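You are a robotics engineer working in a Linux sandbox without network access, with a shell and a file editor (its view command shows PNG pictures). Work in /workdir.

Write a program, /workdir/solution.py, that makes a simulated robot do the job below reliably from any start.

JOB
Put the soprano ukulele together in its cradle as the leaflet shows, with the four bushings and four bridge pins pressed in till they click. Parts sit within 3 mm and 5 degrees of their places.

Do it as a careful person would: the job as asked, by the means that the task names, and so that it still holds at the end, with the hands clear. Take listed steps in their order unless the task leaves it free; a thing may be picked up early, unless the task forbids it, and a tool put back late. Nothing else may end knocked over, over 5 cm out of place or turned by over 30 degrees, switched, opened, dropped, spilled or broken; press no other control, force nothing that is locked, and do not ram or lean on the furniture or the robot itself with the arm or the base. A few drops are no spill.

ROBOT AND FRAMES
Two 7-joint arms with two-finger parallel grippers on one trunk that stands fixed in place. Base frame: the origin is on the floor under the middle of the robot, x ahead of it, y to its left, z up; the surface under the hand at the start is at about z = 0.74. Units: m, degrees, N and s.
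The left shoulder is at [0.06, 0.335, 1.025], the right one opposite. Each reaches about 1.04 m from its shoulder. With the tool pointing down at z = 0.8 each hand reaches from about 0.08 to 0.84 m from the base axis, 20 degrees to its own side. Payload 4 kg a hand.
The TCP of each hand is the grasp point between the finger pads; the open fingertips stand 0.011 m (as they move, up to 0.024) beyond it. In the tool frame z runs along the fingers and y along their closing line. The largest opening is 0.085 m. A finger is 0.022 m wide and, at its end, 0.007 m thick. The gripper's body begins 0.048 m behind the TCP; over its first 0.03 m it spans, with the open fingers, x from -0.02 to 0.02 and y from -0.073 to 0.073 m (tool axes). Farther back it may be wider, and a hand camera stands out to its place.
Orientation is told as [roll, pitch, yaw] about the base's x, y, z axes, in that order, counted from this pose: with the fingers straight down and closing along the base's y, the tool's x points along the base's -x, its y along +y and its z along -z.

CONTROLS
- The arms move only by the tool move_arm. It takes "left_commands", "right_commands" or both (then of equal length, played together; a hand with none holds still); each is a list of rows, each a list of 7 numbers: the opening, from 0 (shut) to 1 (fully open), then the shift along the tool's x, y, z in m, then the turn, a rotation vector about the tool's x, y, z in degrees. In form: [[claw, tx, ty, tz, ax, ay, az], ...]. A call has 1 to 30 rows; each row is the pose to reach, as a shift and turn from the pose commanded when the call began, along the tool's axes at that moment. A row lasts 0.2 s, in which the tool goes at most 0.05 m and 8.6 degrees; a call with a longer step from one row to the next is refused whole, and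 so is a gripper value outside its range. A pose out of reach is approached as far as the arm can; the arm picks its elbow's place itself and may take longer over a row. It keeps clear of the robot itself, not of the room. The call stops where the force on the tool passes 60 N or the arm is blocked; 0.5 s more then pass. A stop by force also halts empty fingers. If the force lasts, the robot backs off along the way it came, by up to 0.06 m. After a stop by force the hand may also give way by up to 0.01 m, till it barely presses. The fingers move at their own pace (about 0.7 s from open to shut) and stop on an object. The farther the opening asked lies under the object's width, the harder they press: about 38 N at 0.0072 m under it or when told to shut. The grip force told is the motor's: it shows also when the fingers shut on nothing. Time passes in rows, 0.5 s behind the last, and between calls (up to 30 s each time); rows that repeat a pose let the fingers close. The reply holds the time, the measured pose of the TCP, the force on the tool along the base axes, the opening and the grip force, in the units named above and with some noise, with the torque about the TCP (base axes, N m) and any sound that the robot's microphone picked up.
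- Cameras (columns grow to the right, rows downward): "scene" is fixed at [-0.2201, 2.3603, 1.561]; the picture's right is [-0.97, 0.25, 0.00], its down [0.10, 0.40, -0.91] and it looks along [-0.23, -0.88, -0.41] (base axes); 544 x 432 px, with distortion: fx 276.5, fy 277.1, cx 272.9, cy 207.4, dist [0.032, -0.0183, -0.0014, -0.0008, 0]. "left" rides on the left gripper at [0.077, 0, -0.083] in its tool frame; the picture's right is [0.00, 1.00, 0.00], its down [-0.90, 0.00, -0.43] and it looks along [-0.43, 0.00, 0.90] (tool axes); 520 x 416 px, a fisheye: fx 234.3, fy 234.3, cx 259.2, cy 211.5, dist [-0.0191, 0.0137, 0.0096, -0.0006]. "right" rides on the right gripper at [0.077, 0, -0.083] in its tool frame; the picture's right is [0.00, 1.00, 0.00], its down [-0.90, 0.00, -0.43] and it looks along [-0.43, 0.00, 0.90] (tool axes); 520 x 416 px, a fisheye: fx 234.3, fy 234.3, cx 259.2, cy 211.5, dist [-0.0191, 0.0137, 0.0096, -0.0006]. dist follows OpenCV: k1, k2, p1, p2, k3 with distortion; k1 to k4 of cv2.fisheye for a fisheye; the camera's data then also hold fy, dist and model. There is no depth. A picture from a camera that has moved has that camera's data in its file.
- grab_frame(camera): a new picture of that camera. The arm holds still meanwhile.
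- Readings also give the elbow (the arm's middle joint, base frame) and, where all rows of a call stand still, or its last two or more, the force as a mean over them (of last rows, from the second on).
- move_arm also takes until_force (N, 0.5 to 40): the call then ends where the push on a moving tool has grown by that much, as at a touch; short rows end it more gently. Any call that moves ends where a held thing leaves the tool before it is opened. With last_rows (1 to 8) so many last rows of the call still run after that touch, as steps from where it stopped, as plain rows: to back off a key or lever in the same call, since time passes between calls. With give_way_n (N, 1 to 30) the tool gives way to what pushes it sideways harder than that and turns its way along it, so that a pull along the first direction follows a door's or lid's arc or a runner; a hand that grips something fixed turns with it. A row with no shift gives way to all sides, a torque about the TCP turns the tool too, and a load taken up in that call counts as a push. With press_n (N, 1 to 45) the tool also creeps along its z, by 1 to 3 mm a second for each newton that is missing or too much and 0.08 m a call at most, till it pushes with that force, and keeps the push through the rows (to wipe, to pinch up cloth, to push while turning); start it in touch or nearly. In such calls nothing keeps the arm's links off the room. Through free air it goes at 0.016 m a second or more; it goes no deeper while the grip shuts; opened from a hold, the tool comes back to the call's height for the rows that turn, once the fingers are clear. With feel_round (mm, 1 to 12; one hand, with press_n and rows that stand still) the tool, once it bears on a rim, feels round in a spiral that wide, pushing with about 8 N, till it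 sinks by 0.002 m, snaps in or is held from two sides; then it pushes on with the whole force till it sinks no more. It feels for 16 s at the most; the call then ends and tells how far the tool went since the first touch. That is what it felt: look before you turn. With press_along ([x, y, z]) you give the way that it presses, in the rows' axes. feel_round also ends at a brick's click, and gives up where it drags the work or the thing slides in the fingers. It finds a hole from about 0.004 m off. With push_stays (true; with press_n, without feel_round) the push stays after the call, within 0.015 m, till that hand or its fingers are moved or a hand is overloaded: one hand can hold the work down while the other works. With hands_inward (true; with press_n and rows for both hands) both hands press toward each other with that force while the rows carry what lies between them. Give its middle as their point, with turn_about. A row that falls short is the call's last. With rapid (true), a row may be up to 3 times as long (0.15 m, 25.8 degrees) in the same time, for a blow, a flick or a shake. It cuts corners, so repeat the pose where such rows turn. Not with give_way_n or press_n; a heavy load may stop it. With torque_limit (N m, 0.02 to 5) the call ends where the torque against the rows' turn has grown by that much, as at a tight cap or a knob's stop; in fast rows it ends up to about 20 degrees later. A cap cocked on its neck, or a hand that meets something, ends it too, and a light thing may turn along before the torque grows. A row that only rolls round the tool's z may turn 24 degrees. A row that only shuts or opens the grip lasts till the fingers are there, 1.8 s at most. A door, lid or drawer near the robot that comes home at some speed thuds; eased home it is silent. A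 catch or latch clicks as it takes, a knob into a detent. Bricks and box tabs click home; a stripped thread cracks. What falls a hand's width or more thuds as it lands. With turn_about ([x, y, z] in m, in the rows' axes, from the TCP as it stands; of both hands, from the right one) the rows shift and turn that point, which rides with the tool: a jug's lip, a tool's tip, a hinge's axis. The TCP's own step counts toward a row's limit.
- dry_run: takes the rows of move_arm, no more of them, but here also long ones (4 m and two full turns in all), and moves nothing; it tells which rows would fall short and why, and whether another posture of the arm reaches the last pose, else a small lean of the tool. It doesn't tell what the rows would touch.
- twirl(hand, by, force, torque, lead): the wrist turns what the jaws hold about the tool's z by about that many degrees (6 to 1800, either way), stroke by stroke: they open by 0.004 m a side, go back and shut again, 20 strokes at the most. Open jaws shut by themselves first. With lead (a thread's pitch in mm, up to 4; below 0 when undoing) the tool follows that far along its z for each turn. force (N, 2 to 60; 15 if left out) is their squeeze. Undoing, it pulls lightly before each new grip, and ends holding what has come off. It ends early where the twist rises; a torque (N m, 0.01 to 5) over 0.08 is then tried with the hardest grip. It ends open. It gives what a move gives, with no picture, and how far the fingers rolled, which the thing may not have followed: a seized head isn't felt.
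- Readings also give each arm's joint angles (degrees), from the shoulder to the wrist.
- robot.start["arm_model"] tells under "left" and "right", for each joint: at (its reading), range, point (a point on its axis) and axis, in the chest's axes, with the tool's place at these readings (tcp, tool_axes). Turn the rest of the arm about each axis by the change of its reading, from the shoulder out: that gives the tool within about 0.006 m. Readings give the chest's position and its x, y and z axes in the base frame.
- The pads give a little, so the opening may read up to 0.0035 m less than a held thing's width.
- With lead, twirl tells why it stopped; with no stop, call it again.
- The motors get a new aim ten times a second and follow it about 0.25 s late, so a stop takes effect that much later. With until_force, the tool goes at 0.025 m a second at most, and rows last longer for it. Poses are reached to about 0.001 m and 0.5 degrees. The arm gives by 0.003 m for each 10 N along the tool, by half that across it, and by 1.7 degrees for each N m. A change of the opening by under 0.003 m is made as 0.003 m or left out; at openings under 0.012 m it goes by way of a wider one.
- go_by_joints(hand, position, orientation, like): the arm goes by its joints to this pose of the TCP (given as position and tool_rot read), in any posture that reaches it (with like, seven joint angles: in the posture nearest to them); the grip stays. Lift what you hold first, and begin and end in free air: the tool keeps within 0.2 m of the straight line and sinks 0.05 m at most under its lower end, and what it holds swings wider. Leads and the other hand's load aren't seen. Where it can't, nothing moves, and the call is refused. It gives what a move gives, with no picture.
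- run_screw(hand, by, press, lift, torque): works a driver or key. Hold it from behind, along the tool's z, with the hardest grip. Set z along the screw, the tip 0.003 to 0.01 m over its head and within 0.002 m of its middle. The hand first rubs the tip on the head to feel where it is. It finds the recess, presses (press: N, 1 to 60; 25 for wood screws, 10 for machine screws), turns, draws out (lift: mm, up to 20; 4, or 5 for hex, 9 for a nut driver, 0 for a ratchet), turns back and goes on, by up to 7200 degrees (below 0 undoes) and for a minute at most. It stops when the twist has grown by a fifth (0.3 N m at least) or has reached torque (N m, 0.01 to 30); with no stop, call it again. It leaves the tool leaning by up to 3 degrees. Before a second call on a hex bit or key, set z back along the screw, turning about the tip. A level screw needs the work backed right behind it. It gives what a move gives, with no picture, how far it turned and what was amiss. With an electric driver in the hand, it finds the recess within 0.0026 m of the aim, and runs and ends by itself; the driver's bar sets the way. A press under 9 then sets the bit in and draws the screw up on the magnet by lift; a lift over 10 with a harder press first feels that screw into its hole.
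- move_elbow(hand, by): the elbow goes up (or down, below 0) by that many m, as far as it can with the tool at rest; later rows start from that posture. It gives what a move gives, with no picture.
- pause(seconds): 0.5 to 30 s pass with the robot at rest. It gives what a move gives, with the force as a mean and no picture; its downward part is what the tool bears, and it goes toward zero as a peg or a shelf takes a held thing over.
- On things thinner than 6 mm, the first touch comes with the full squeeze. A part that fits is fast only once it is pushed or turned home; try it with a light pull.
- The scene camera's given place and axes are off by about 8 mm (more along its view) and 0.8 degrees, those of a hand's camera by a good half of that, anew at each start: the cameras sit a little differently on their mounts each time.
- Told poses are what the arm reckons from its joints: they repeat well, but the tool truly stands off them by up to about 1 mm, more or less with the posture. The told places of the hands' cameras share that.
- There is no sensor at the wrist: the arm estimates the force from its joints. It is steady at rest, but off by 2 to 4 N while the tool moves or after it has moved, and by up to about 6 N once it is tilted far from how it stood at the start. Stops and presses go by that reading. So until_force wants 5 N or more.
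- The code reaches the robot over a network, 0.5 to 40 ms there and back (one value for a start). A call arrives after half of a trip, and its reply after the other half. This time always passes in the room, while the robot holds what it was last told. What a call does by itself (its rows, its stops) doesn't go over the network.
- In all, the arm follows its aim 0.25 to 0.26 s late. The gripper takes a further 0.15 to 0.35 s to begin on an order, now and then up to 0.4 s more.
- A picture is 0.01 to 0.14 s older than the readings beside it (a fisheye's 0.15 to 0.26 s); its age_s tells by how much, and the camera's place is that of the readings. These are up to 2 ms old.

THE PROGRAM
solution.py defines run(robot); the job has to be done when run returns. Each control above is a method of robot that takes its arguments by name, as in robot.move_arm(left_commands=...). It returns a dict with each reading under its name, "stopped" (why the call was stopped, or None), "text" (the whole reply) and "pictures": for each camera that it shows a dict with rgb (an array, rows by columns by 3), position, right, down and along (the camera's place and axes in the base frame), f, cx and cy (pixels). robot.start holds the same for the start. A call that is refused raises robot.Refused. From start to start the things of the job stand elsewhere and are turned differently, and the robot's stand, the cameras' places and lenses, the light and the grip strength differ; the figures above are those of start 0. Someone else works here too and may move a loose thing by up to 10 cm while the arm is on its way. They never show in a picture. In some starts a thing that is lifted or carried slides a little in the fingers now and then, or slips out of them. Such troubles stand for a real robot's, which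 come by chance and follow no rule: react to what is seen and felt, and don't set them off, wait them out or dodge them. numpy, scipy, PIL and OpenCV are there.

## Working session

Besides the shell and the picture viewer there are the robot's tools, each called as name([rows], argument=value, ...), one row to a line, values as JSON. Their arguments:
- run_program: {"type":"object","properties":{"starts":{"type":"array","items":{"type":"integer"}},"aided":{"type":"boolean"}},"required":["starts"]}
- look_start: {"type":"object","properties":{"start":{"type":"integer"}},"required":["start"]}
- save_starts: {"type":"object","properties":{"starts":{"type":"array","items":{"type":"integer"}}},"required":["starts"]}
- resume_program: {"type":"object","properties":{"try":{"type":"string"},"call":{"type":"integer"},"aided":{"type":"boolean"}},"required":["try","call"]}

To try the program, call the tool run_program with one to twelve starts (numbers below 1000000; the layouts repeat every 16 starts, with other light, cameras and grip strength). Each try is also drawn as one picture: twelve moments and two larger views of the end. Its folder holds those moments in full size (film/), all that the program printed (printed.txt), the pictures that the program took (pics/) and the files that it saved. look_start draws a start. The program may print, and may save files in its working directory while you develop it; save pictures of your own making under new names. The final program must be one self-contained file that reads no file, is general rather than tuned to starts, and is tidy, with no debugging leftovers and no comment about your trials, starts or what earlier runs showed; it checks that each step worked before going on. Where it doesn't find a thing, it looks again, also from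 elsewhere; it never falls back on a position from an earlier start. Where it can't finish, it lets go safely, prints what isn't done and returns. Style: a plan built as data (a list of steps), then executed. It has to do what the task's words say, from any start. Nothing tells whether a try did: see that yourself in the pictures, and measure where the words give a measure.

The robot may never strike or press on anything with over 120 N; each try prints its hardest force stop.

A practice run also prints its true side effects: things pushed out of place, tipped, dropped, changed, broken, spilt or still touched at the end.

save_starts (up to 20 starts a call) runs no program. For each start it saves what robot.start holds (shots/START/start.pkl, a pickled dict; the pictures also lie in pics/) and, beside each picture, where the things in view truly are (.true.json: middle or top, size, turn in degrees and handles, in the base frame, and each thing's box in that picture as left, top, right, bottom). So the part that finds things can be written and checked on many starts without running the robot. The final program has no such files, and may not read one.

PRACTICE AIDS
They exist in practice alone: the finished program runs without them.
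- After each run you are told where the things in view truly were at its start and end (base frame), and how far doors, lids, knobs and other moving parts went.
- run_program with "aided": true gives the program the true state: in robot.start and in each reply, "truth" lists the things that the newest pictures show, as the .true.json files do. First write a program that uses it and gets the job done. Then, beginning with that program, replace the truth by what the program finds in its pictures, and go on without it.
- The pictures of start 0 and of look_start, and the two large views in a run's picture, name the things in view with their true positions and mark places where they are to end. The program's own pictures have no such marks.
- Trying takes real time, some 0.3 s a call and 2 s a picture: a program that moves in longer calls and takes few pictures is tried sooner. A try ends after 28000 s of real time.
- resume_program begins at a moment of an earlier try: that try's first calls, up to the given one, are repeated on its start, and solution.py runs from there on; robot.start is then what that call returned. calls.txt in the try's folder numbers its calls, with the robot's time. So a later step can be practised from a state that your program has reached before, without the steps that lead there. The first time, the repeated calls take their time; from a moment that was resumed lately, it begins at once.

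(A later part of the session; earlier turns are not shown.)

View /workdir/v/a.png

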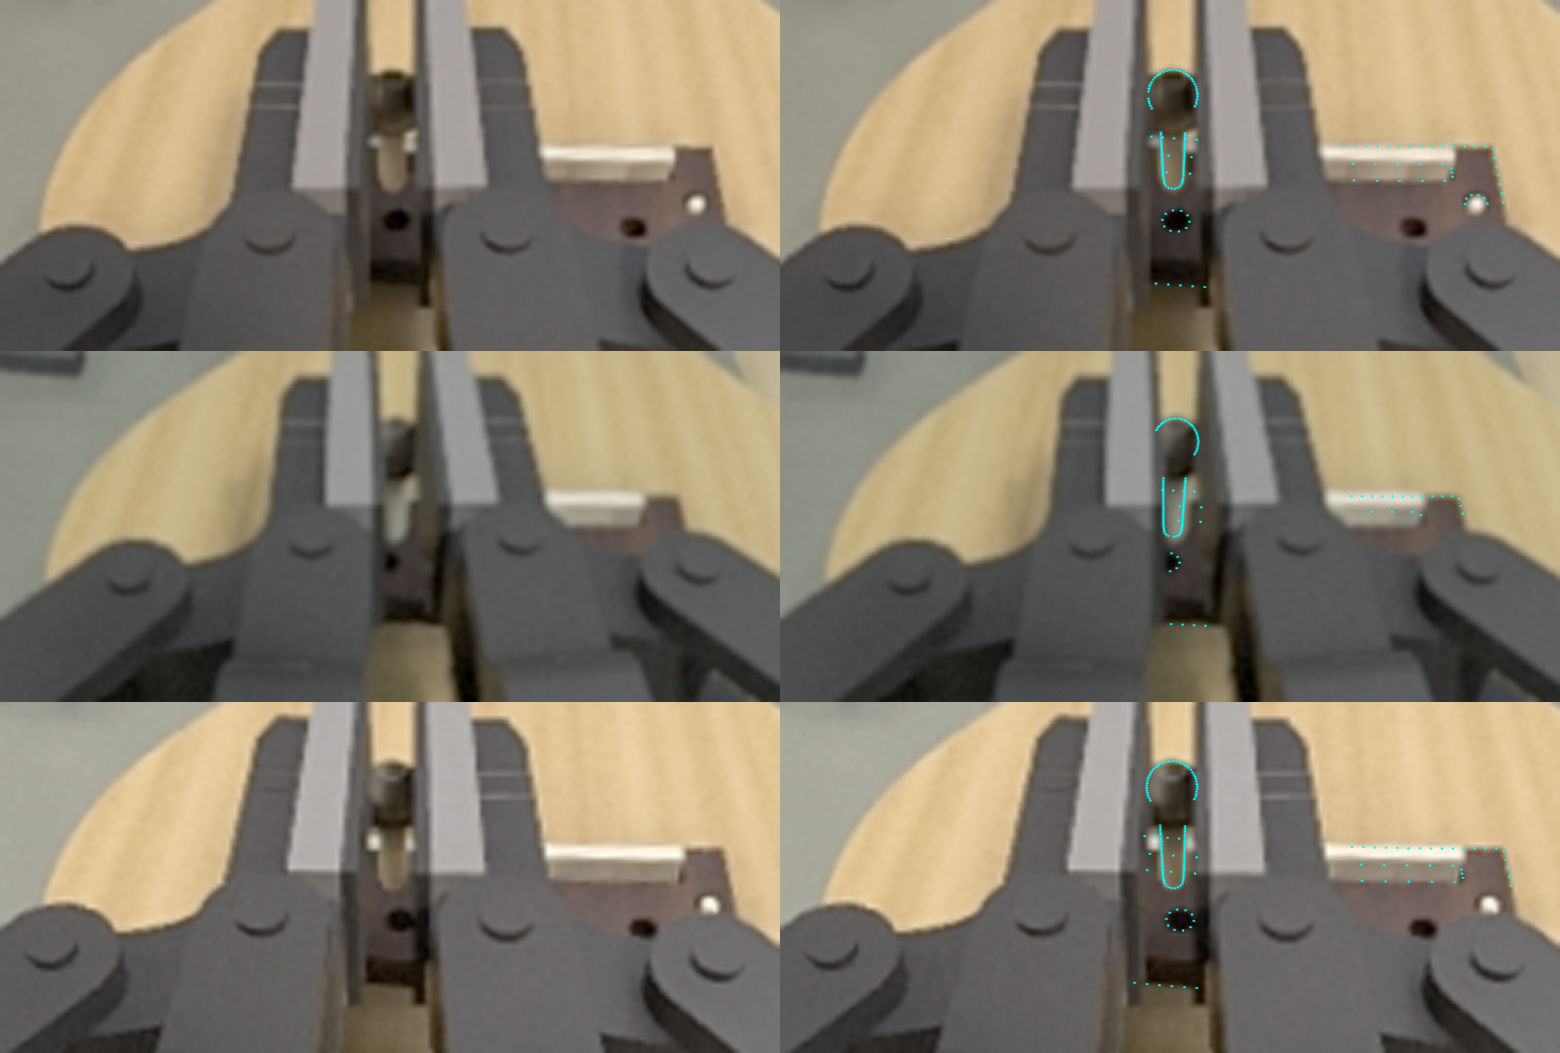

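```bash
cd /workdir; wc -l src/*; cat src/60_work.py
```

```text
    90 src/10_geometry.py
   307 src/20_vision.py
   129 src/30_shapes.py
   208 src/33_kit.py
   226 src/35_search.py
   260 src/40_hand.py
   169 src/50_bench.py
   621 src/60_work.py
    56 src/90_run.py
  2066 total


# ---------------------------------------------------------------- taking and fitting parts

@dataclass(eq=False)
class Joint:
    """A place that a part goes to."""
    name: str
    kind: Kind
    base: Kind
    landmarks: Shape        # what shows of the base when the part's turn comes
    seat: np.ndarray        # the part's pose in the base's frame
    entry: float            # how high over its seat the part meets its guides
    guided: float           # under this height its guides have surely taken it
    lookout: tuple = (0, 0, 22)     # where, from its entry, it is held for a first look
    drop: float = np.inf    # so they have if it gets this far under the highest rim that it has rested on
    release: float = -2.0   # how far down the fingers take it
    push_at: float = 0.0    # the y on the part at which it is pressed home
    clicks: bool = False    # whether it has to be pressed in till it clicks
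    part: Part = None


# Where each hand turns parts over: x, y, z in the body's frame, and the yaw of the tool.
STAGES = {"left": (0, 138, 0, 90), "right": (0, -198.5, 5, 180)}

PITCHES = (0, 30, -25, 48, 65)      # of the tool, for getting at a part beside something

# part: its pose, spun to suit the grip; proper: whether it can be fitted or turned over with that grip;
# way: how it is dragged, if the fingers are only set on it
Grip = namedtuple("Grip", "tool width opening part proper way", defaults=(False, None))


def upright_grip(kind, place):
    x, y, z, yaw = kind.grip
    return above(place @ turn(X, -kind.tip), x, y, z + fingertip(kind.width), yaw)


def reachable_grip(hand, kind, place):
    """The tool's pose for taking a part, leaned as far as needed; its higher pad still reaches the usual depth."""
    upright = upright_grip(kind, place)
    tool = hand.leaning(upright, Z * fingertip(kind.width))
    pitch, roll = abs((inv(upright) @ tool)[2, :2])
    return pose((kind.width / 2 * roll - 11 * pitch) * upright[:3, 2]) @ tool


def proper_grips(hand, part):
    """The grips with which a part can be fitted or turned over, the handiest first."""
    kind = part.kind
    spins = [0] if kind.tip else range(0, 360, kind.period or 30)
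    level = part.pose if kind.period or kind.tip else part.pose @ turn(Z, -heading(part.pose[:, 0]))
    places = sorted((level @ turn(Z, spin) for spin in spins), key=lambda T: -upright_grip(kind, T)[0, 0])
    return [Grip(reachable_grip(hand, kind, place @ slide @ slide), kind.width, kind.width + play, place, True)
            for place in places for slide in (kind.slides if kind.long else [shift()]) for play in (12, 6)]


def pitched(frame, point, pitch, opening):
    """The tool pitched over, with its fingertips at a point of a level frame: if steeply, with their lowest edge."""
    edge = 9 * np.sign(pitch) if abs(pitch) > 20 else 0
    return above(frame, *point) @ turn(Y, pitch) @ shift(edge, 0, -fingertip(opening))


def round_about(part, step):
    """Level frames at a part's middle, or a pin's ball: (degrees off its axes, frame, its bulk there)."""
    for yaw in range(0, 360, step):
        frame = pose(part.pose[:3, 3] if part.kind is PINS else part.middle) @ turn(Z, heading(part.pose[:, 0]) + yaw)
        yield min(yaw % 90, -yaw % 90), frame, apply(inv(frame) @ part.pose, part.kind.shape.bulk)


def rough_grips(part):
    """Grips that only serve to get a part away from something, the firmest first."""
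    grips = []
    for pitch, (skew, frame, bulk) in product(PITCHES, round_about(part, 90 if part.kind.period else 15)):
        end = max(bulk[:, 0].max() + (-4 if pitch else 6), 1) if part.kind.period else 1 if pitch else 9.5
        places = list(np.linspace(-end, end, 3 + 2 * int(end / 10) + 4 * (pitch == 0)))
        if part.kind is PINS and np.ptp(bulk[:, 1]) < 8:
            places += [along * np.sign(bulk[:, 0].mean()) for along in ((2,) if pitch else (11, 14, 17, 20))]
        for x in places:
            near = bulk[abs(bulk[:, 0] - x) < 11]
            if len(near) and np.ptp(near[:, 1]) < (14 if part.kind is PINS and pitch else 75):
                low, high = near.min(0), near.max(0)
                width, depth = high[1] - low[1], max(low[2] + (1.5 if pitch else 0.5), high[2] - 12)
                tool = pitched(frame, (x, (low[1] + high[1]) / 2, depth), pitch, width)
                looseness = abs(pitch) / 40 + skew / 45 + 1.2 * min(abs(x) / end, 1.3) ** 2
                grips.append((looseness, Grip(tool, width, width + 6, part.pose)))
    return [grip for _, grip in sorted(grips, key=lambda item: item[0])]


def drags(part, relief):
    """Ways to draw a part out of a corner with the shut fingertips set on it, those toward the most room first."""
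    bulk, shares = apply(part.pose, part.kind.shape.bulk), np.linspace(0, 1, 6)[:, None]
    surroundings = Plot(pose(part.middle), (-40, 40), (-40, 40), 4).points
    ways = [way for way in (25 * frame[:3, 0] for _, frame, _ in round_about(part, 15))
            if (relief.gap(bulk + (shares * way)[:, None]) > min(relief.gap(bulk), 0) - 1.5).all()]
    for way in sorted(ways, key=lambda way: relief.under(surroundings + way).mean())[:6]:
        for pitch, (_, frame, points) in product((0, 12, -12, *PITCHES[1:]), round_about(part, 30)):
            steep, top = abs(pitch) > 20, points[points[:, 2] > points[:, 2].max() - 1.5]
            ends = (top[:, 0].min(), top[:, 0].max()) + np.array([-1, 1]) * (-3 if steep else 5)
            for x in (np.mean(ends), *ends):
                near = top[abs(top[:, 0] - x) < (4 if steep else 11)]
                if len(near):
                    tool = pitched(frame, (x, near[:, 1].mean(), near[:, 2].max() + 1.5 * steep), pitch, 0)
                    if all(relief.leaves_room(pose(step) @ tool, 0, 0.5) for step in shares * way):
                        yield Grip(tool, 0, 0, part.pose, way=way)


def squared(kind, held):
    """A part's pose in the tool's frame once the pads have centred it and squared it up; a broad one keeps its list."""
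    tip = shift(z=fingertip(kind.width))
    upright = upright_grip(kind, np.eye(4)) @ tip
    kept = (1, 0, 1, kind.width > 20, 1, 0)
    return tip @ inv(upright @ nudge(as_six(inv(upright) @ inv(held) @ tip) * kept))


def slid(hand):
    """How much deeper than usual a held pin sits between the fingers."""
    return hand.held[0, 3] - PINS.grip[1] if hand.load.kind is PINS else 0


def levelled(part):
    """A part's pose were it turned about its middle to lie flat."""
    kind, flat = part.kind, turn(Z, heading(part.pose[:, 0]))
    lyings = [flat @ turn(X, tip) for tip in kind.lyings]
    lying = min(lyings, key=lambda T: gap_between(T, part.pose)[1])
    return pose(part.middle) @ lying @ pose(-kind.shape.middle)


def place_anew(part, views):
    """Finds a part in some close pictures; unless they clearly say otherwise, it is taken to lie flat."""
    kind, flat = part.kind, levelled(part)
    spread = [3, 3, kind.height_doubt if len(views) > 1 else 0.4, 0.3, 0.3, 5]
    seen = best_fit(views, kind.shape, flat, kind.slides, spread)
    if part.sureness < 1 and kind.period and (len(views) > 1 or kind.long):
        free = best_fit(views, kind.shape, part.pose, kind.slides[:3], [3, 3, 2, 5, 5, 5])
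        note("free", kind.name, free, flat)
        if free.score > seen.score + 0.07:
            seen = free
    note("examine", kind.name, seen, part.pose)
    if seen.scores[0] < 0.8 * kind.least or seen.scores[-1] < 0.5 * kind.least:
        raise Doubtful("it is not where it was seen")
    part.pose = seen.pose


def recognise(part, views):
    """Decides from some close pictures which way up and which way round a part lies."""
    def merit(seen, form):
        if form.telltale:
            return seen.score + fit(views, form.telltale, seen.pose, [0] * 6, (2,)).score - 0.3
        return seen.score + form.odds

    fits = [(fit(views, form.shape, part.pose @ turn(Z, spin), [1, 1, 0.4, 0.3, 0.3, 3], (3, 2, 2)), form)
            for form in part.kind.forms for spin in ((0, 180) if form.period == 360 else (0,))
            if abs(form.shape.middle[2] - part.kind.shape.middle[2]) < 0.1]
    note("recognise", [(part.kind.forms.index(form), round(seen.score, 2), round(merit(seen, form), 2)) for seen, form in fits])
    seen, part.kind = max(fits, key=lambda item: merit(*item) + 0.05 * (gap_between(item[0].pose, part.pose)[1] < 90))
    part.pose = seen.pose


def misfit(part, seat):
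    """How far a part is from a pose: across and up in millimetres, and in degrees."""
    off = inv(seat) @ part.pose
    way = apply(off, part.kind.shape.middle) - part.kind.shape.middle
    period = part.kind.period
    spin = (roll_of(off) + period / 2) % period - period / 2 if period else 0
    return norm(way[:2]), way[2], np.hypot(angle_between(off[:3, 2], Z), spin)


class Work(Bench):
    """The assembly, one part at a time."""

    def __init__(self, robot):
        super().__init__(robot)
        self.body = None
        self.done = []                  # the joints that have their parts
        self.failed = []                # poses of the tool at which a grip came to nothing

    def base_of(self, joint):
        if self.body is None:
            self.body = Part(BODIES, self.board, fitted=True)
        return next(part for part in [self.body] + self.parts if part.kind is joint.base)

    def seat_of(self, joint):
        return self.base_of(joint).pose @ joint.seat

    def choose_grip(self, hand, part):
        """The handiest grip that has room and has not failed; if it can be helped, one that keeps the part in sight."""
        relief = self.relief(without=part)

        def failures(grip):
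            return sum(np.less(gap_between(grip.tool, tool), (6, 25)).all() for tool in self.failed)

        def options():
            for grips in (proper_grips(hand, part) if hand.side == part.kind.side else [], rough_grips(part)):
                roomy = [grip for grip in grips if relief.leaves_room(grip.tool, grip.opening)
                         and relief.gap(apply(grip.tool, between_pads(grip.opening))) > -2]
                yield from sorted(roomy, key=lambda g: not relief.in_sight((g.tool @ hand.mount)[:3, 3], part.middle))
            yield from drags(part, relief)

        for allowed in range(3):
            for grip in options():
                if failures(grip) == allowed and (grip.proper or hand.arm.reaches(grip.tool)):
                    return grip
        raise Doubtful("there is no room for the fingers beside it")

    def awkwardness(self, hand, part):
        """0 if a hand can take a part to fit it, 1 if only to lay it aside, 2 if it can only drag it, else 3."""
        try:
            grip = self.choose_grip(hand, part)
        except Trouble:
            return 3
        return 0 if grip.proper else 1 if grip.way is None else 2

    def choose(self, joint):
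        """The part to go for next, and the hand for that: the one that fits it, unless the other gets at it better."""
        hand = self.hands[joint.kind.side]
        ranks = {part: self.awkwardness(hand, part) for part in self.loose(joint.kind)}
        part = min(ranks, key=lambda part: (part is not joint.part, part.sureness < 0.25, ranks[part]))
        for other in self.hands.values():
            if other is not hand and ranks[part] > 1 and self.awkwardness(other, part) < ranks[part]:
                return part, self.take_hand(other.side)
        return part, self.take_hand(hand.side)

    def examine(self, hand, part):
        """Looks at a loose part from straight above and from just short of taking it; returns the grip for it."""
        kind, views = part.kind, []
        for back, up in [(60, 35)] if kind is PINS else [(60, 35), (0, 16)]:
            grip = self.choose_grip(hand, part)
            spot = hand.in_reach(shift(z=up) @ grip.tool @ shift(x=-back), 719)
            while not self.relief().leaves_room(shift(z=-6) @ spot, grip.opening):
                spot = hand.in_reach(shift(z=4) @ spot, 719)
            with self.trying(grip):
                if back:
                    hand.travel(spot, self.height(CLEAR), grip.opening)
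                else:
                    self.go(hand, spot, grip.opening)
            views += witnesses([hand.look()], part.middle, self.relief(without=part))
            if views:
                if kind is PINS:
                    self.notice_pins(views[0], part.middle)
                place_anew(part, views)
        if part.sureness < 1 and views and len(kind.forms) > 1:
            recognise(part, views)
        return self.choose_grip(hand, part)

    @contextmanager
    def trying(self, grip):
        """Remembers a grip if what is done for it goes wrong."""
        try:
            yield
        except Trouble:
            self.failed.append(grip.tool)
            raise

    def feel_floor(self, hand, grip):
        """Lowers the open fingers onto what a thin part lies on; returns the grip for that height."""
        growth = fingertip(grip.width) - fingertip(grip.opening)
        rise = shift(z=hand.feel(shift(z=-2 - growth) @ grip.tool) - 1.3)
        if rise[2, 3] > 3.5:
            raise Lost("something is in the way of the fingers")
        note("floor", rise[2, 3], hand.force)
        hand.move(rise @ grip.tool)
        return grip._replace(tool=rise @ grip.tool, part=rise @ grip.part)

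    def take(self, hand, part, grip):
        """Grips a part and lifts it off."""
        kind = part.kind
        with self.trying(grip):
            self.go(hand, hand.in_reach(shift(z=14) @ grip.tool, 719), grip.opening)
            if grip.way is not None:
                self.drag(hand, grip)
            if kind.thin:
                grip = self.feel_floor(hand, grip)
            elif hand.lower(grip.tool, 8, pace=4) > 2:
                raise Lost("something is in the way of the fingers")
            hand.fingers(0)
            note("grip", hand.gap, hand.tool[2, 3] - grip.tool[2, 3], grip.proper, as_six(inv(self.board) @ grip.tool @ DOWN))
            hand.least_gap = 0.45 * kind.width if grip.proper else 1.3
            if hand.gap < hand.least_gap:
                raise Lost("the fingers closed on nothing")
            if grip.proper and abs(hand.gap - kind.width) > 0.3 + kind.width / 4:
                raise Doubtful("what the fingers closed on is not as wide as it")
        part.pose, held = grip.part, inv(hand.tool) @ grip.part
        hand.load, hand.held = part, squared(kind, held) if grip.proper else held
        hand.rise(12, pace=4, until_force=12)
        if hand.reply["stopped"]:
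            hand.move(grip.tool)
            hand.fingers(grip.opening)
            raise Lost("it does not come away")

    def drag(self, hand, grip):
        """Sets the shut fingertips on a part and draws it along."""
< truncated lines 302-342 >
            if (np.ptp(floor) < 1 and floor.max() < self.height(BOARD + 1) and relief.leaves_room(shift(z=2) @ target, 85)
                    and max(hand.arm.stretch(target), self.hands[part.kind.side].arm.stretch(target)) < 712):
                break
        self.go(hand, shift(z=10) @ target)
        hand.lower(shift(z=-3) @ target, 6, pace=2)
        part.pose = hand.tool @ hand.held
        hand.fingers(hand.gap + 10)
        hand.rise(25)

    def turn_over(self, hand):
        """Sets the held part down on top of the instrument, a quarter turn nearer to upright."""
        part, stage = hand.load, apply(self.board, STAGES[hand.side][:3])
        tool = above(self.board, 0, 0, 0, STAGES[hand.side][3]) @ turn(Y, 82)
        corners = apply(tool @ hand.held, part.kind.shape.corners)
        tool = pose(stage - np.r_[corners.mean(0)[:2], corners[:, 2].min()]) @ tool
        self.go(hand, self.upright(shift(z=10) @ tool))
        hand.move(shift(z=10) @ tool)
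        high = hand.lower(shift(z=-5) @ tool, 6)
        note("set down", high - 5, hand.force, hand.elbow, hand.joints)
        part.kind = part.kind.righted
        part.pose = pose(stage) @ turn(Z, heading((tool @ hand.held)[:, 0])) @ part.kind.lying(0)
        hand.fingers(hand.gap + 8)
        hand.rise(30)
        hand.move(self.upright(hand.tool))

    def measure_hold(self, hand, taken, view):
        """Finds in a picture how a part sits in the fingers."""
        kind = hand.load.kind
        pivot = shift(z=fingertip(kind.width))
        starts = kind.slides[:3] if kind.long else [shift(x) for x in (0, 3, -3, 6, -6)]
        spread = [1, 0.3, 0.4, 1, 2, 1] if kind.period == 360 else [1, 0, 0.3, 0, 0.5, 0]
        if kind is PINS:
            pivot, starts, spread = pose(taken[:3, 3]), [turn(X, tip) for tip in (5, 0, 10)], [1.5, 0.2, 0.15, 0, 4, 1]
        seen = best_fit([view.riding()], kind.in_hand or kind.shape, taken, starts, spread, (4, 3, 2, 2), pivot)
        note("hold", kind.name, seen._replace(pose=hand.tool @ seen.pose), hand.tool @ taken, hand.tool @ pivot)
        hand.held = seen.pose if seen.score > 0.25 else taken

    def bare(self, part, views):
        """Some pictures, less the parts that have been fitted on top of one."""
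        later = [other for other in self.parts if other.fitted and other.pose[2, 3] > part.pose[2, 3] + 2]
        return [view.behind([s for other in later for s in other.kind.shape.solids_at(other.pose)]) for view in views]

    def measure_base(self, joint, views, covered=False):
        """Finds anew where a joint's base lies, and tells whether it showed; what has been fitted moves with it."""
        base = self.base_of(joint)
        level = self.height(sum(done.seat[2, 3] for done in self.done if done.part is base))
        guess = shift(*base.pose[:2, 3], base.pose[2, 3] if covered else level) @ turn(Z, heading(base.pose[:, 0]))
        seen = fit(self.bare(base, views), joint.landmarks, guess, [1.5, 1.5, 0.1 if covered else 0.7, 0.1, 0.1, 0.5])
        note("base", joint.base.name, seen, guess, self.seat_of(joint))
        if seen.score < 0.3:
            return False
        base.pose = seen.pose
        for done in self.done:
            if done.base is joint.base is not BODIES:
                done.part.pose = self.seat_of(done)
        return True

    def tool_at(self, hand, joint, height):
        """The tool's pose when the held part is at a height over its seat."""
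        return self.seat_of(joint) @ shift(z=height) @ inv(hand.held)

    def line_up(self, hand, joint, taken):
        """Brings the held part just over its place, and measures both until the pictures ask for no more change."""
        kind = joint.kind
        lookout = self.seat_of(joint) @ shift(z=joint.entry) @ shift(*joint.lookout) @ inv(hand.held)
        if hand.tool[2, 2] < -0.7:
            self.go(hand, self.upright(lookout) if kind is PINS else lookout)
        if max(gap_between(hand.aim, lookout)) > 3:
            hand.move(lookout, settle=3)
        first = hand.look()
        self.measure_hold(hand, taken, first)
        if kind is PINS and (not -3 < slid(hand) < 1.6 or self.tool_at(hand, joint, 0)[2, 2] > 0.1):
            raise Trouble("it has slid in the fingers")
        hand.move(self.tool_at(hand, joint, joint.entry + 16))
        for _ in range(3):
            hand.poise(self.tool_at(hand, joint, joint.entry + (9 if kind is PINS else 6)), pace=4, until_force=8)
            entry, latest = self.tool_at(hand, joint, joint.entry), hand.look()
            if kind is not PINS:        # a pin's point does not show against the bridge
                self.measure_hold(hand, taken, latest)
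            if not self.measure_base(joint, [view.behind(kind.shape.solids_at(view.tool @ hand.held))
                                             for view in (first, latest)]):
                raise Trouble(f"the {joint.base.name} is not where it was")
            if max(gap_between(entry, self.tool_at(hand, joint, joint.entry))) < 2.5:
                return

    def insert(self, hand, joint):
        """Lines the held part up with its place, tries lightly here and there till it goes in, and lets it go."""
        taken, hand.clicked = hand.held, False
        for offsets in joint.kind.tries:
            self.line_up(hand, joint, taken)
            release, rim = joint.release + slid(hand), 0
            for x, y, spin in offsets:
                seated = self.seat_of(joint) @ shift(x, y) @ turn(Z, spin) @ inv(hand.held)
                hand.poise(shift(z=joint.entry + 2) @ seated, pace=4)
                note("poised", as_six(inv(shift(z=joint.entry + 2) @ seated) @ hand.tool), hand.elbow)
                high = hand.lower(shift(z=release) @ seated, 6) + release
                note("lowered", x, y, spin, high, hand.force, as_six(inv(seated) @ hand.tool))
                if joint.clicks and release + 1.2 < high < joint.entry - 2:
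                    high = hand.lower(at_height(hand.tool, seated[2, 3] + release), 9) + release
                    note("again", high, hand.force, as_six(inv(seated) @ hand.tool))
                rim = max(rim, min(high, joint.entry + 1))
                if high < max(joint.guided, rim - joint.drop):
                    if joint.kind is PINS:      # the fingers have to open above its neighbour
                        hand.move(at_height(hand.tool, seated[2, 3] + release + 3.3), pace=4)
                        note("raised", hand.tool[2, 3] - seated[2, 3])
                    joint.part, hand.load.pose = hand.load, hand.tool @ hand.held
                    hand.fingers(joint.kind.width + 7)
                    hand.rise(22)
                    return
                hand.move(at_height(hand.aim, seated[2, 3] + joint.entry + 3), pace=4, settle=0, until_force=8)
        raise Trouble("it does not go in")

    def upright(self, tool):
        """A pose that is pitched over, pitched back till the tool points down, a little higher."""
        return shift(z=25) @ pose(tool[:3, 3]) @ turn(Z, heading(tool[:3, 1]) - 90) @ DOWN

    def over_seat(self, joint, z):
        """The tool pointing down at a height over the spot at which a part is pressed."""
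        frame = self.base_of(joint).pose @ pose(joint.seat[:3, 3])
        return above(frame, 0, joint.push_at, z, joint.kind.grip[3])

    def touch(self, hand, joint):
        """Sets the fingertips on a part, close astride a tuner's post; returns their pose were it home."""
        opening = 6 if joint.kind is BUSHINGS else 0
        home = self.over_seat(joint, (3.7 if joint.kind is PINS else 0) + fingertip(opening))
        home = hand.leaning(home, Z * fingertip(opening), 712)
        hand.travel(shift(z=20) @ home, hand.tool[2, 3], 2 * opening)
        if opening:
            hand.lower(shift(z=3.5) @ home, 6, pace=4)
            hand.fingers(opening)
            note("astride", hand.tool[2, 3] - home[2, 3], hand.gap, hand.force, hand.reply[hand.side + "_grip_force"])
        hand.lower(shift(z=-4.5) @ home, 6, pace=2)
        note("touch", hand.tool[2, 3] - home[2, 3], hand.gap, hand.force)
        if hand.tool[2, 3] < home[2, 3] - 2.3:
            raise Lost("it is not in its place")
        return home

    def press(self, hand, home, forces):
        """Presses on what the fingers touch, ever harder until it clicks; tells whether it did."""
        for force in forces:
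            high = hand.lower(shift(z=-20) @ home, force, pace=1) - 20
            note("pushed", force, high, hand.gap, hand.force, hand.reply[hand.side + "_grip_force"], hand.clicked)
            hand.move(hand.tool)
            if hand.clicked:
                break
        if hand.opening:
            hand.fingers(20)
        hand.rise(22)
        return hand.clicked

    def look_at_place(self, hand, joint):
        """Two pictures of a part's place, from which its base is measured anew."""
        views = []
        for back in (0, 60):
            spot = hand.in_reach(self.over_seat(joint, 45) @ shift(x=-back), 712)
            hand.travel(spot, spot[2, 3], 70)
            views.append(hand.look())
        self.measure_base(joint, [view.behind(joint.kind.shape.solids_at(joint.part.pose)) for view in views],
                          joint.kind is not PINS)
        return views

    def inspect(self, joint, views):
        """Finds a part at its place in some pictures; returns its misfit."""
        kind, seat, views = joint.kind, self.seat_of(joint), self.bare(joint.part, views)
        seen = fit(views, kind.shape, seat, [1.5, 1.5, 3, 2, 2, 2])
        note("inspect", kind.name, seen, seat)
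        if any(fit([view], kind.shape, seen.pose, [0.5, 0.5, 0, 0, 0, 0], NEAR).score < 0.5 * kind.least for view in views):
            raise Lost("it does not show in its place")
        joint.part.pose = seen.pose
        return misfit(joint.part, seat)

    def settle_in(self, hand, joint):
        """Checks a part that was let go in its place, and presses it down if it stands proud."""
        for force in (14, 25, None):
            across, up, angle = self.inspect(joint, self.look_at_place(hand, joint))
            note("misfit", across, up, angle)
            if across < 2 and abs(up) < (1.5 if force == 14 else 2.7) and angle < 3:
                return
            if force is None or across > 3.5 or angle > 15:
                raise Trouble("it does not sit in its place")
            self.press(hand, self.touch(hand, joint), [force])

    def click_in(self, hand, joint):
        """Presses a part that was let go in its place until it clicks."""
        if joint.kind is PINS:
            hand.move(self.upright(hand.tool))
        for _ in range(3):
            self.look_at_place(hand, joint)
            if self.press(hand, self.touch(hand, joint), (26, 33, 40)):
                return
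        raise Stuck("it does not click")

    def fetch(self, hand, part):
        """Takes a part, and tells whether it can be fitted; if not, it is moved to a free place or turned over."""
        grip = self.examine(hand, part)
        self.take(hand, part, grip)
        if not grip.proper:
            self.lay_aside(hand)
        elif part.kind.righted:
            self.turn_over(hand)
        return hand.load is part

    def let_go(self, hand):
        """Leaves a hand empty, pointing down and clear of the work."""
        if not hand.load:
            hand.fingers(hand.gap + 6)
        hand.rise(25)
        if hand.tool[2, 2] > -0.7:
            hand.move(self.upright(hand.tool))
        if hand.load:
            self.lay_aside(hand)

    def recover(self, hand, part, trouble):
        """Empties the hand after a mishap with a part, and looks for the part if it is gone."""
        if isinstance(trouble, Stuck):
            raise trouble
        print(f"The {part.kind.name}: {trouble}.")
        note("TROUBLE", as_six(inv(self.board) @ hand.tool))
        point = hand.tool[:3, 3]
        try:
            self.let_go(hand)
        except Lost as slip:
            return self.recover(hand, part, slip)
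        if isinstance(trouble, Doubtful):
            self.doubts.append(part)
            point = part.middle
        if isinstance(trouble, Lost):
            self.parts.remove(part)
            self.search_near(part.kind, point)

    def assemble(self, joint):
        """Fits a part, starting anew whenever something goes wrong."""
        for _ in range(16):
            self.locate(joint.kind)
            part, hand = self.choose(joint)
            try:
                if self.fetch(hand, part):
                    self.insert(hand, joint)
                    (self.click_in if joint.clicks else self.settle_in)(hand, joint)
                    part.pose, part.fitted = self.seat_of(joint), True
                    self.done.append(joint)
                    return
            except Trouble as trouble:
                self.recover(hand, part, trouble)
        raise Trouble("it went wrong every time")

    def make_way(self, joint):
        """Moves the pins that could not be got at once the part of a joint is in its place."""
        fitted = Part(joint.kind, self.seat_of(joint))
        for _ in range(6):
            pins = [pin for pin in self.loose(PINS) if (abs(apply(inv(fitted.pose), pin.middle)[:2] + (0, 145)) < (60, 155)).all()]
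            if not pins:
                return
            hand = self.take_hand(PINS.side)
            try:
                self.take(hand, pins[0], self.examine(hand, pins[0]))
                self.lay_aside(hand, [fitted])
            except Trouble as trouble:
                self.recover(hand, pins[0], trouble)

    def sits(self, joint, views):
        """Whether some pictures show a part within the bounds of its place."""
        try:
            across, up, angle = self.inspect(joint, views)
        except Lost:
            return False
        note("misfit", across, up, angle)
        return np.hypot(across, up) < 3 and angle < 5

    def check(self, *joints):
        """Looks whether some parts that lie close together still sit in their places, and mends what it can."""
        hand = self.take_hand(joints[0].kind.side)
        hand.rise(30)
        views = self.look_at_place(hand, joints[0])
        for joint in [joint for joint in joints if not self.sits(joint, views)]:
            try:
                self.settle_in(hand, joint)
            except Trouble as trouble:
                if joint.kind not in (NUTS, SADDLES):
                    raise Stuck(f"{joint.name} has left its place") from None
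                self.done.remove(joint)
                joint.part.fitted = False
                self.recover(hand, joint.part, trouble)
                self.assemble(joint)

    def stand_clear(self):
        """Empties both hands and takes them away from the work."""
        for hand in self.hands.values() if self.board is not None else ():
            self.let_go(hand)
            self.park(hand)
```

```bash
cd /workdir; cat src/90_run.py; cat dev/harness.py; cat dev/go.sh dev/build.sh
```

```text
# ---------------------------------------------------------------- the plan

def make_plan():
    """The steps in the leaflet's order, each as (what it achieves, action, arguments)."""
    beside, short = (45, 0, 22), (-60, 0, 22)
    joints = [
        Joint("the neck", NECKS, BODIES, BODY, shift(0, -73.2, 0), entry=39, guided=12, lookout=beside, push_at=-12),
        Joint("the fretboard", FRETBOARDS, NECKS, NECK, shift(0, -171.6, 5), entry=5.6, guided=4.5, lookout=beside,
              push_at=112),
        Joint("the nut", NUTS, NECKS, HEAD, shift(0, -175.05, 7.4), entry=8.6, guided=2.3, drop=5.5),
        *[Joint(f"bushing {n}", BUSHINGS, NECKS, HEAD, shift(x, y, 3.5), entry=15, guided=11, release=1.8, clicks=True)
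          for n, (x, y) in enumerate(POSTS, 1)],
        Joint("the bridge", BRIDGES, BODIES, BODY, shift(0, 107, 8), entry=6, guided=2.5, lookout=short),
        Joint("the saddle", SADDLES, BRIDGES, BRIDGE, shift(0, -6.95, 4.5), entry=5.5, guided=2.5, lookout=short),
        *[Joint(f"pin {n}", PINS, BRIDGES, BRIDGE, shift(x, 5, 4.9) @ turn(Z, 5), entry=16.3, guided=9.2,
                lookout=(0, -12, 28), release=7, clicks=True) for n, x in enumerate(STRINGS[::-1], 1)],
    ]
    return [
        ("find the body", Work.find_body),
        ("tune the left camera", Work.tune_camera, "left"),
        ("look over the left half of the bench", Work.survey, "left"),
        ("tune the right camera", Work.tune_camera, "right"),
        ("look over the right half of the bench", Work.survey, "right"),
        ("find the parts", Work.take_stock),
        ("make way for the neck", Work.make_way, joints[0]),
        *[(f"fit {joint.name}", Work.assemble, joint) for joint in joints],
        ("check the nut and the fretboard", Work.check, joints[2], joints[1]),
        ("check the bridge and the saddle", Work.check, joints[7], joints[8]),
        ("take the hands away", Work.stand_clear),
    ]


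def attempt(work, what, action, *arguments):
    """Carries out a step, once more if there is hope; tells whether it worked."""
    for _ in range(2):
        try:
            action(work, *arguments)
            return True
        except Exception as trouble:
            print(f"Could not {what}: {trouble}.")
            with suppress(Trouble):
                work.stand_clear()
            if isinstance(trouble, Stuck):
                break
    return False


def run(robot):
    work, plan = Work(robot), make_plan()
    for number, step in enumerate(plan):
        if not attempt(work, *step):
            print("Not done:", "; ".join(what for what, *_ in plan[number:]))
            return
    print("The ukulele is put together.")


# ---- dev harness
import pickle as _pk, time as _tm, traceback as _tb, sys as _sys, io as _io
np.set_printoptions(precision=2, suppress=True, linewidth=200)
LOG = []; DEV = {}; _NOTES = open('notes.txt', 'w'); _R = {}; _TRACE = open('trace.txt', 'w')
def _fmt(a):
    if isinstance(a, (float, np.floating)): return '%.2f' % a
    return str(a)
def note(*a):
    a = list(a)
    for i, x in enumerate(a):
        if isinstance(x, Fit):
            G = a[i + 1]; axes = a[i + 2] if len(a) > i + 2 else G
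            a = a[:i] + [as_six(inv(axes) @ x.pose @ inv(G) @ axes), x.scores, '#%d' % (len(LOG) - 1)]
            LOG[-1].setdefault('fits', []).append((a[0], a[1], x.pose, G)); break
    r = _R.get('r')
    _NOTES.write('%4d %6.1f ' % (r.n if r else 0, r.t if r else 0) + ' '.join(map(_fmt, a)) + '\n'); _NOTES.flush()
_print = print
def print(*a):
    if not DEV.get('quiet') or a[0].startswith('Could'): _print(*a)
    note('PRINT', *a)
def _logged_look(self):
    g = self.robot.grab_frame(camera=self.side)
    view = View(g['pictures'][self.side], self)
    self.tool = view.tool
    view.entry = dict(side=self.side, pic=g['pictures'][self.side], gap=self.gap, truth=g.get('truth'), mount=self.mount, told_mount=self.told_mount, balance=self.balance, t=self.reply.get('t'), n=len(LOG))
    LOG.append(view.entry)
    return view
Hand.look = _logged_look
def dump(**more):
    _pk.dump((LOG, more), open('log.pkl', 'wb'))
def truth(reply, name):
    return [(t['centre'], t['yaw'], t['tilt']) for t in reply.get('truth') or [] if name in t['name']]
_T0 = _tm.time()
class _TimeUp(BaseException): pass
class _Counting:
    """wraps the robot: counts calls, notes sounds and stops"""
    def __init__(s, robot): s._r = robot; s.n = 0; s.t = 0; s.start = robot.start; s.Refused = robot.Refused; _R['r'] = s
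    def __getattr__(s, k):
        f = getattr(s._r, k)
        def g(*a, **kw):
            if _tm.time() - _T0 > DEV.get('limit', 1500): raise _TimeUp()
            r = f(*a, **kw); s.n += 1; s.t = r.get('t', s.t)
            ex = [l[:230] for l in r['text'].split('\n') if not l.startswith(('left_', 'right_', 'chest', 't:')) and 'joints allow' not in l and 'changed by as much' not in l and k != 'grab_frame']
            if ex: note('   >', *ex)
            side = 'left' if 'left_commands' in kw or kw.get('hand') == 'left' else 'right'
            if k != 'grab_frame':
                rows = kw.get(side + '_commands', [[0]])
                _TRACE.write('%4d %6.1f %s %s rows %d open %.1f %s | pos %s rot %s gap %.1f grip %.0f F %s elb %.0f j %s\n' % (s.n, s.t, k[:5], side[0], len(rows), rows[-1][0] * 85,
                    {a: b for a, b in kw.items() if a in ('until_force', 'press_n')} or '', np.array(r[side + '_position']) * 1000, np.array(r[side + '_tool_rot']),
                    r[side + '_finger_gap'] * 1000, r[side + '_grip_force'], np.array(r[side + '_ft_force']), r[side + '_elbow'][2] * 1000, np.round(r[side + '_joint angles']).astype(int))); _TRACE.flush()
            return r
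        return g
def _kinds(): return {k.name: k for k in KINDS + [BODIES]} | {k.name + str(k.forms.index(k)): k for k in TOPPLED}
def _kname(k): return k.name + (str(k.forms.index(k)) if k.righted else '')
def save_state(b, plan, name):
    P = lambda p: (_kname(p.kind), p.pose, p.fitted)
    d = dict(board=b.board, body=b.body.pose if b.body else None, parts=[P(p) for p in b.parts], call=_R['r'].n,
             joints={s[0]: b.parts.index(s[2].part) for s in plan if s[1] is Work.assemble and s[2].part in b.parts},
             hands={k: {a: v for a, v in h.__dict__.items() if a not in ('robot', 'reply', 'first_view', 'arm', 'load')} | {'arm': h.arm.__dict__} for k, h in b.hands.items()})
    _pk.dump(d, open('state_%s.pkl' % name, 'wb'))
def load_state(robot, plan, path):
    d = _pk.load(open(path, 'rb')); b = Work.__new__(Work); K = _kinds()
    b.board = d['board']; b.body = None if d['body'] is None else Part(BODIES, d['body'], True); b.doubts = []; b.views = []; b.done = []; b.failed = []
    b.parts = [Part(K[n], T, f) for n, T, f in d['parts']]; b.hands = {}; robot.n = d['call']
    for s in plan:
        if s[0] in d['joints']: s[2].part = b.parts[d['joints'][s[0]]]; b.done += [s[2]] * s[2].part.fitted
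    r = robot.pause(seconds=0.5)
    for k, hd in d['hands'].items():
        h = Hand.__new__(Hand); h.__dict__.update(hd); h.arm = Arm.__new__(Arm); h.arm.__dict__.update(hd['arm']); h.robot = robot; h.load = h.held = None; h.read(r); b.hands[k] = h
    return b
class _Dropped(BaseException): pass
_play = Hand.play
def _dropping_play(self, path, gain=0.4, **options):
    """dev only: opens the fingers after so many rows of a carry"""
    k = DEV.get('rows')
    if k is None or not self.load: return _play(self, path, gain, **options)
    if options: k = 0; path = [self.aim]
    if k >= len(path):
        DEV['rows'] -= len(path); return _play(self, path, gain, **options)
    k = min(k, 26); DEV['rows'] = None; path = (path + [path[-1]] * 4)[:k + 4]
    rows = [[(self.opening if i < k else min(self.gap + 12, 85)) / 85, *(as_six(inv(self.aim) @ T) * [0.001, 0.001, 0.001, 1, 1, 1]).tolist()] for i, T in enumerate(path)]
    self.read(self.robot.move_arm(**{self.side + '_commands': rows})); self.aim = self.tool; part = self.load; self.load = None; self.opening = self.gap
    raise _Dropped(self, part)
Hand.play = _dropping_play
_insert = Work.insert
def _flagged_insert(self, hand, joint):
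    todo = DEV.get('drop', {}).get(joint.name)
    if todo is not None and DEV.pop('pending', None): note('RECOVERED', joint.name)
    if todo and isinstance(todo[0], tuple):
        spot = apply(self.board, todo.pop(0)); T = pose(spot - apply(hand.tool @ hand.held, hand.load.kind.shape.middle)) @ hand.tool
        T = hand.in_reach(T, 712); R = self.relief(without=hand.load)
        while not R.leaves_room(shift(z=-4) @ T, hand.gap + 12) or R.gap(apply(T @ hand.held, hand.load.kind.shape.bulk)) < 4: T = shift(z=2) @ T
        self.go(hand, T); part = hand.load; hand.fingers(hand.gap + 12); raise _Dropped(hand, part)
    if todo:
        if joint.name in DEV.setdefault('origin', {}): self.go(hand, hand.in_reach(shift(z=15) @ DEV['origin'][joint.name] @ inv(hand.held), 705))
        else: DEV['origin'][joint.name] = hand.tool @ hand.held
        DEV['rows'] = todo.pop(0)
    try: return _insert(self, hand, joint)
    finally: DEV['rows'] = None
Work.insert = _flagged_insert
def _with_drops(action, work, *a):
    while True:
        try: return action(work, *a)
        except _Dropped as d:
            DEV['pending'] = True; work.recover(*d.args, Lost('DROPPED'))
def _truths(name, entries, board):
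    T = {}
    for e in entries:
        for t in e['truth'] or []:
            if t['name'].endswith(name): T[tuple(apply(inv(board), np.array(t['centre']) * 1000).round().astype(int).tolist())] = (round(t['yaw'] + 90), t['tilt'])
    return T
def _belief(w, p): return '%s %s yaw %.0f sure %.2f' % (_kname(p.kind), apply(inv(w.board), p.middle).round(), heading(p.pose[:, 0]), p.sureness)
_search = Work.search_near
def _noted_search(self, kind, point):
    n = len(self.parts); k = len(LOG); t0 = _tm.time(); _search(self, kind, point)
    note('SEARCH', [_belief(self, p) for p in self.parts[n:]], 'truth', _truths(kind.name, LOG[k:], self.board), '#%d' % (k + 1), 'views', len(LOG) - k, 'real %.0f' % (_tm.time() - t0))
Work.search_near = _noted_search
_locate = Work.locate
def _noted_locate(self, kind):
    n = len(self.parts); k = len(LOG)
    try: _locate(self, kind)
    finally:
        if len(LOG) > k: note('STOCK', [_belief(self, p) for p in self.parts[n:]], 'truth', _truths(kind.name, LOG[k:], self.board), '#%d' % (len(LOG) - 1))
Work.locate = _noted_locate
_examine = Work.examine
def _noted_examine(self, hand, part):
    try: return _examine(self, hand, part)
    finally:
        T = _truths(part.kind.name, LOG[-2:], self.board); c = apply(inv(self.board), part.middle)
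        if T and (part.sureness < 1 or part.kind.righted): note('BELIEF', _belief(self, part), 'truth', min(T.items(), key=lambda i: norm(np.array(i[0]) - c)), '#%d' % (len(LOG) - 1))
Work.examine = _noted_examine
def spoil(work, kind, turns, aside=True):
    """dev only: turns the next part of a kind over, by so many quarter turns, and forgets it"""
    hand = work.take_hand(kind.side); part = min(work.loose(kind), key=lambda p: work.awkwardness(hand, p))
    forms = kind.forms
    for k in range(turns):
        if len(forms) == 3: part.kind = replace(forms[2] if k == 0 else forms[1], righted=forms[1] if k == 0 else forms[2])
        else: part.kind = forms[0].toppled(forms[0].shape, 6, 180); part.kind.righted = forms[1]
        grip = work.choose_grip(hand, part); work.take(hand, part, grip); work.turn_over(hand)
    if aside:
        grip = work.choose_grip(hand, part); work.take(hand, part, grip); work.lay_aside(hand)
    work.parts.remove(part); work.search_near(kind, part.middle)
def rel(A, B): return as_six(inv(A) @ B)
def dev_run(robot, resume=None, first=0, last=99):
    """resume: run folder whose state before step `first` is loaded"""
    robot = _Counting(robot); plan = make_plan(); t0 = _tm.time()
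    work = load_state(robot, plan, '/workdir/runs/%s/state_%02d.pkl' % (resume, first)) if resume else Work(robot)
    try:
        for n, (what, action, *arguments) in enumerate(plan):
            if first <= n <= last and n not in DEV.get("skip", ()):
                if n >= 6: save_state(work, plan, '%02d' % n)
                note('==== step', n, what, 'real %.0f' % (_tm.time() - t0))
                if n in DEV.get('spoil', {}): spoil(work, arguments[0].kind, *DEV['spoil'][n])
                def traced(*a):
                    try: _with_drops(action, *a)
                    except Exception as e:
                        if not isinstance(e, Trouble): note(_tb.format_exc())
                        raise
                if not attempt(work, what, traced, *arguments) and (not (DEV.get('drop') or DEV.get('spoil')) or n in (7, 8, 14)): break
                if action is Work.take_stock: note([(p.kind.name, rel(work.board, p.pose)[:3].round().tolist(), round(p.sureness, 2)) for p in work.parts if p.sureness < 1])
        save_state(work, plan, '%02d' % (min(last, len(plan) - 1) + 1))
    except _TimeUp:
        note('PRINT TIME UP'); _print('time up in step', n)
    except Exception:
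        note(_tb.format_exc()); _print('step', n, _tb.format_exc()[-120:])
    finally:
        dump(body=work.board)
    return work, plan
#!/bin/bash
# usage: go.sh [run first [last [DEV]]]
cd /workdir
if [ -z "$1" ]; then printf 'def run(robot):\n    dev_run(robot)\n' > dev/r.py
else R=$(ls -d runs/$1* | head -1); [ -d runs/$1 ] && R=runs/$1; R=$(basename $R)
printf 'def run(robot):\n    DEV.update(%s)\n    dev_run(robot, "%s", %d, %d)\n' "${4:-dict()}" $R $2 ${3:-99} > dev/r.py
python3 -c "import pickle;print('$R', 'call', pickle.load(open('runs/$R/state_%02d.pkl'%$2,'rb'))['call'])"; fi
dev/build.sh 90 dev/harness.py dev/r.py
#!/bin/bash
# usage: build.sh upto extra...
cd /workdir; up=$1; shift
files=$(ls src/[0-9]*.py | awk -v u=$up '{n=substr($0,5,2); if (n<=u) print}')
cat $files "$@" > solution.py; python3 -m py_compile solution.py && wc -l solution.py
```

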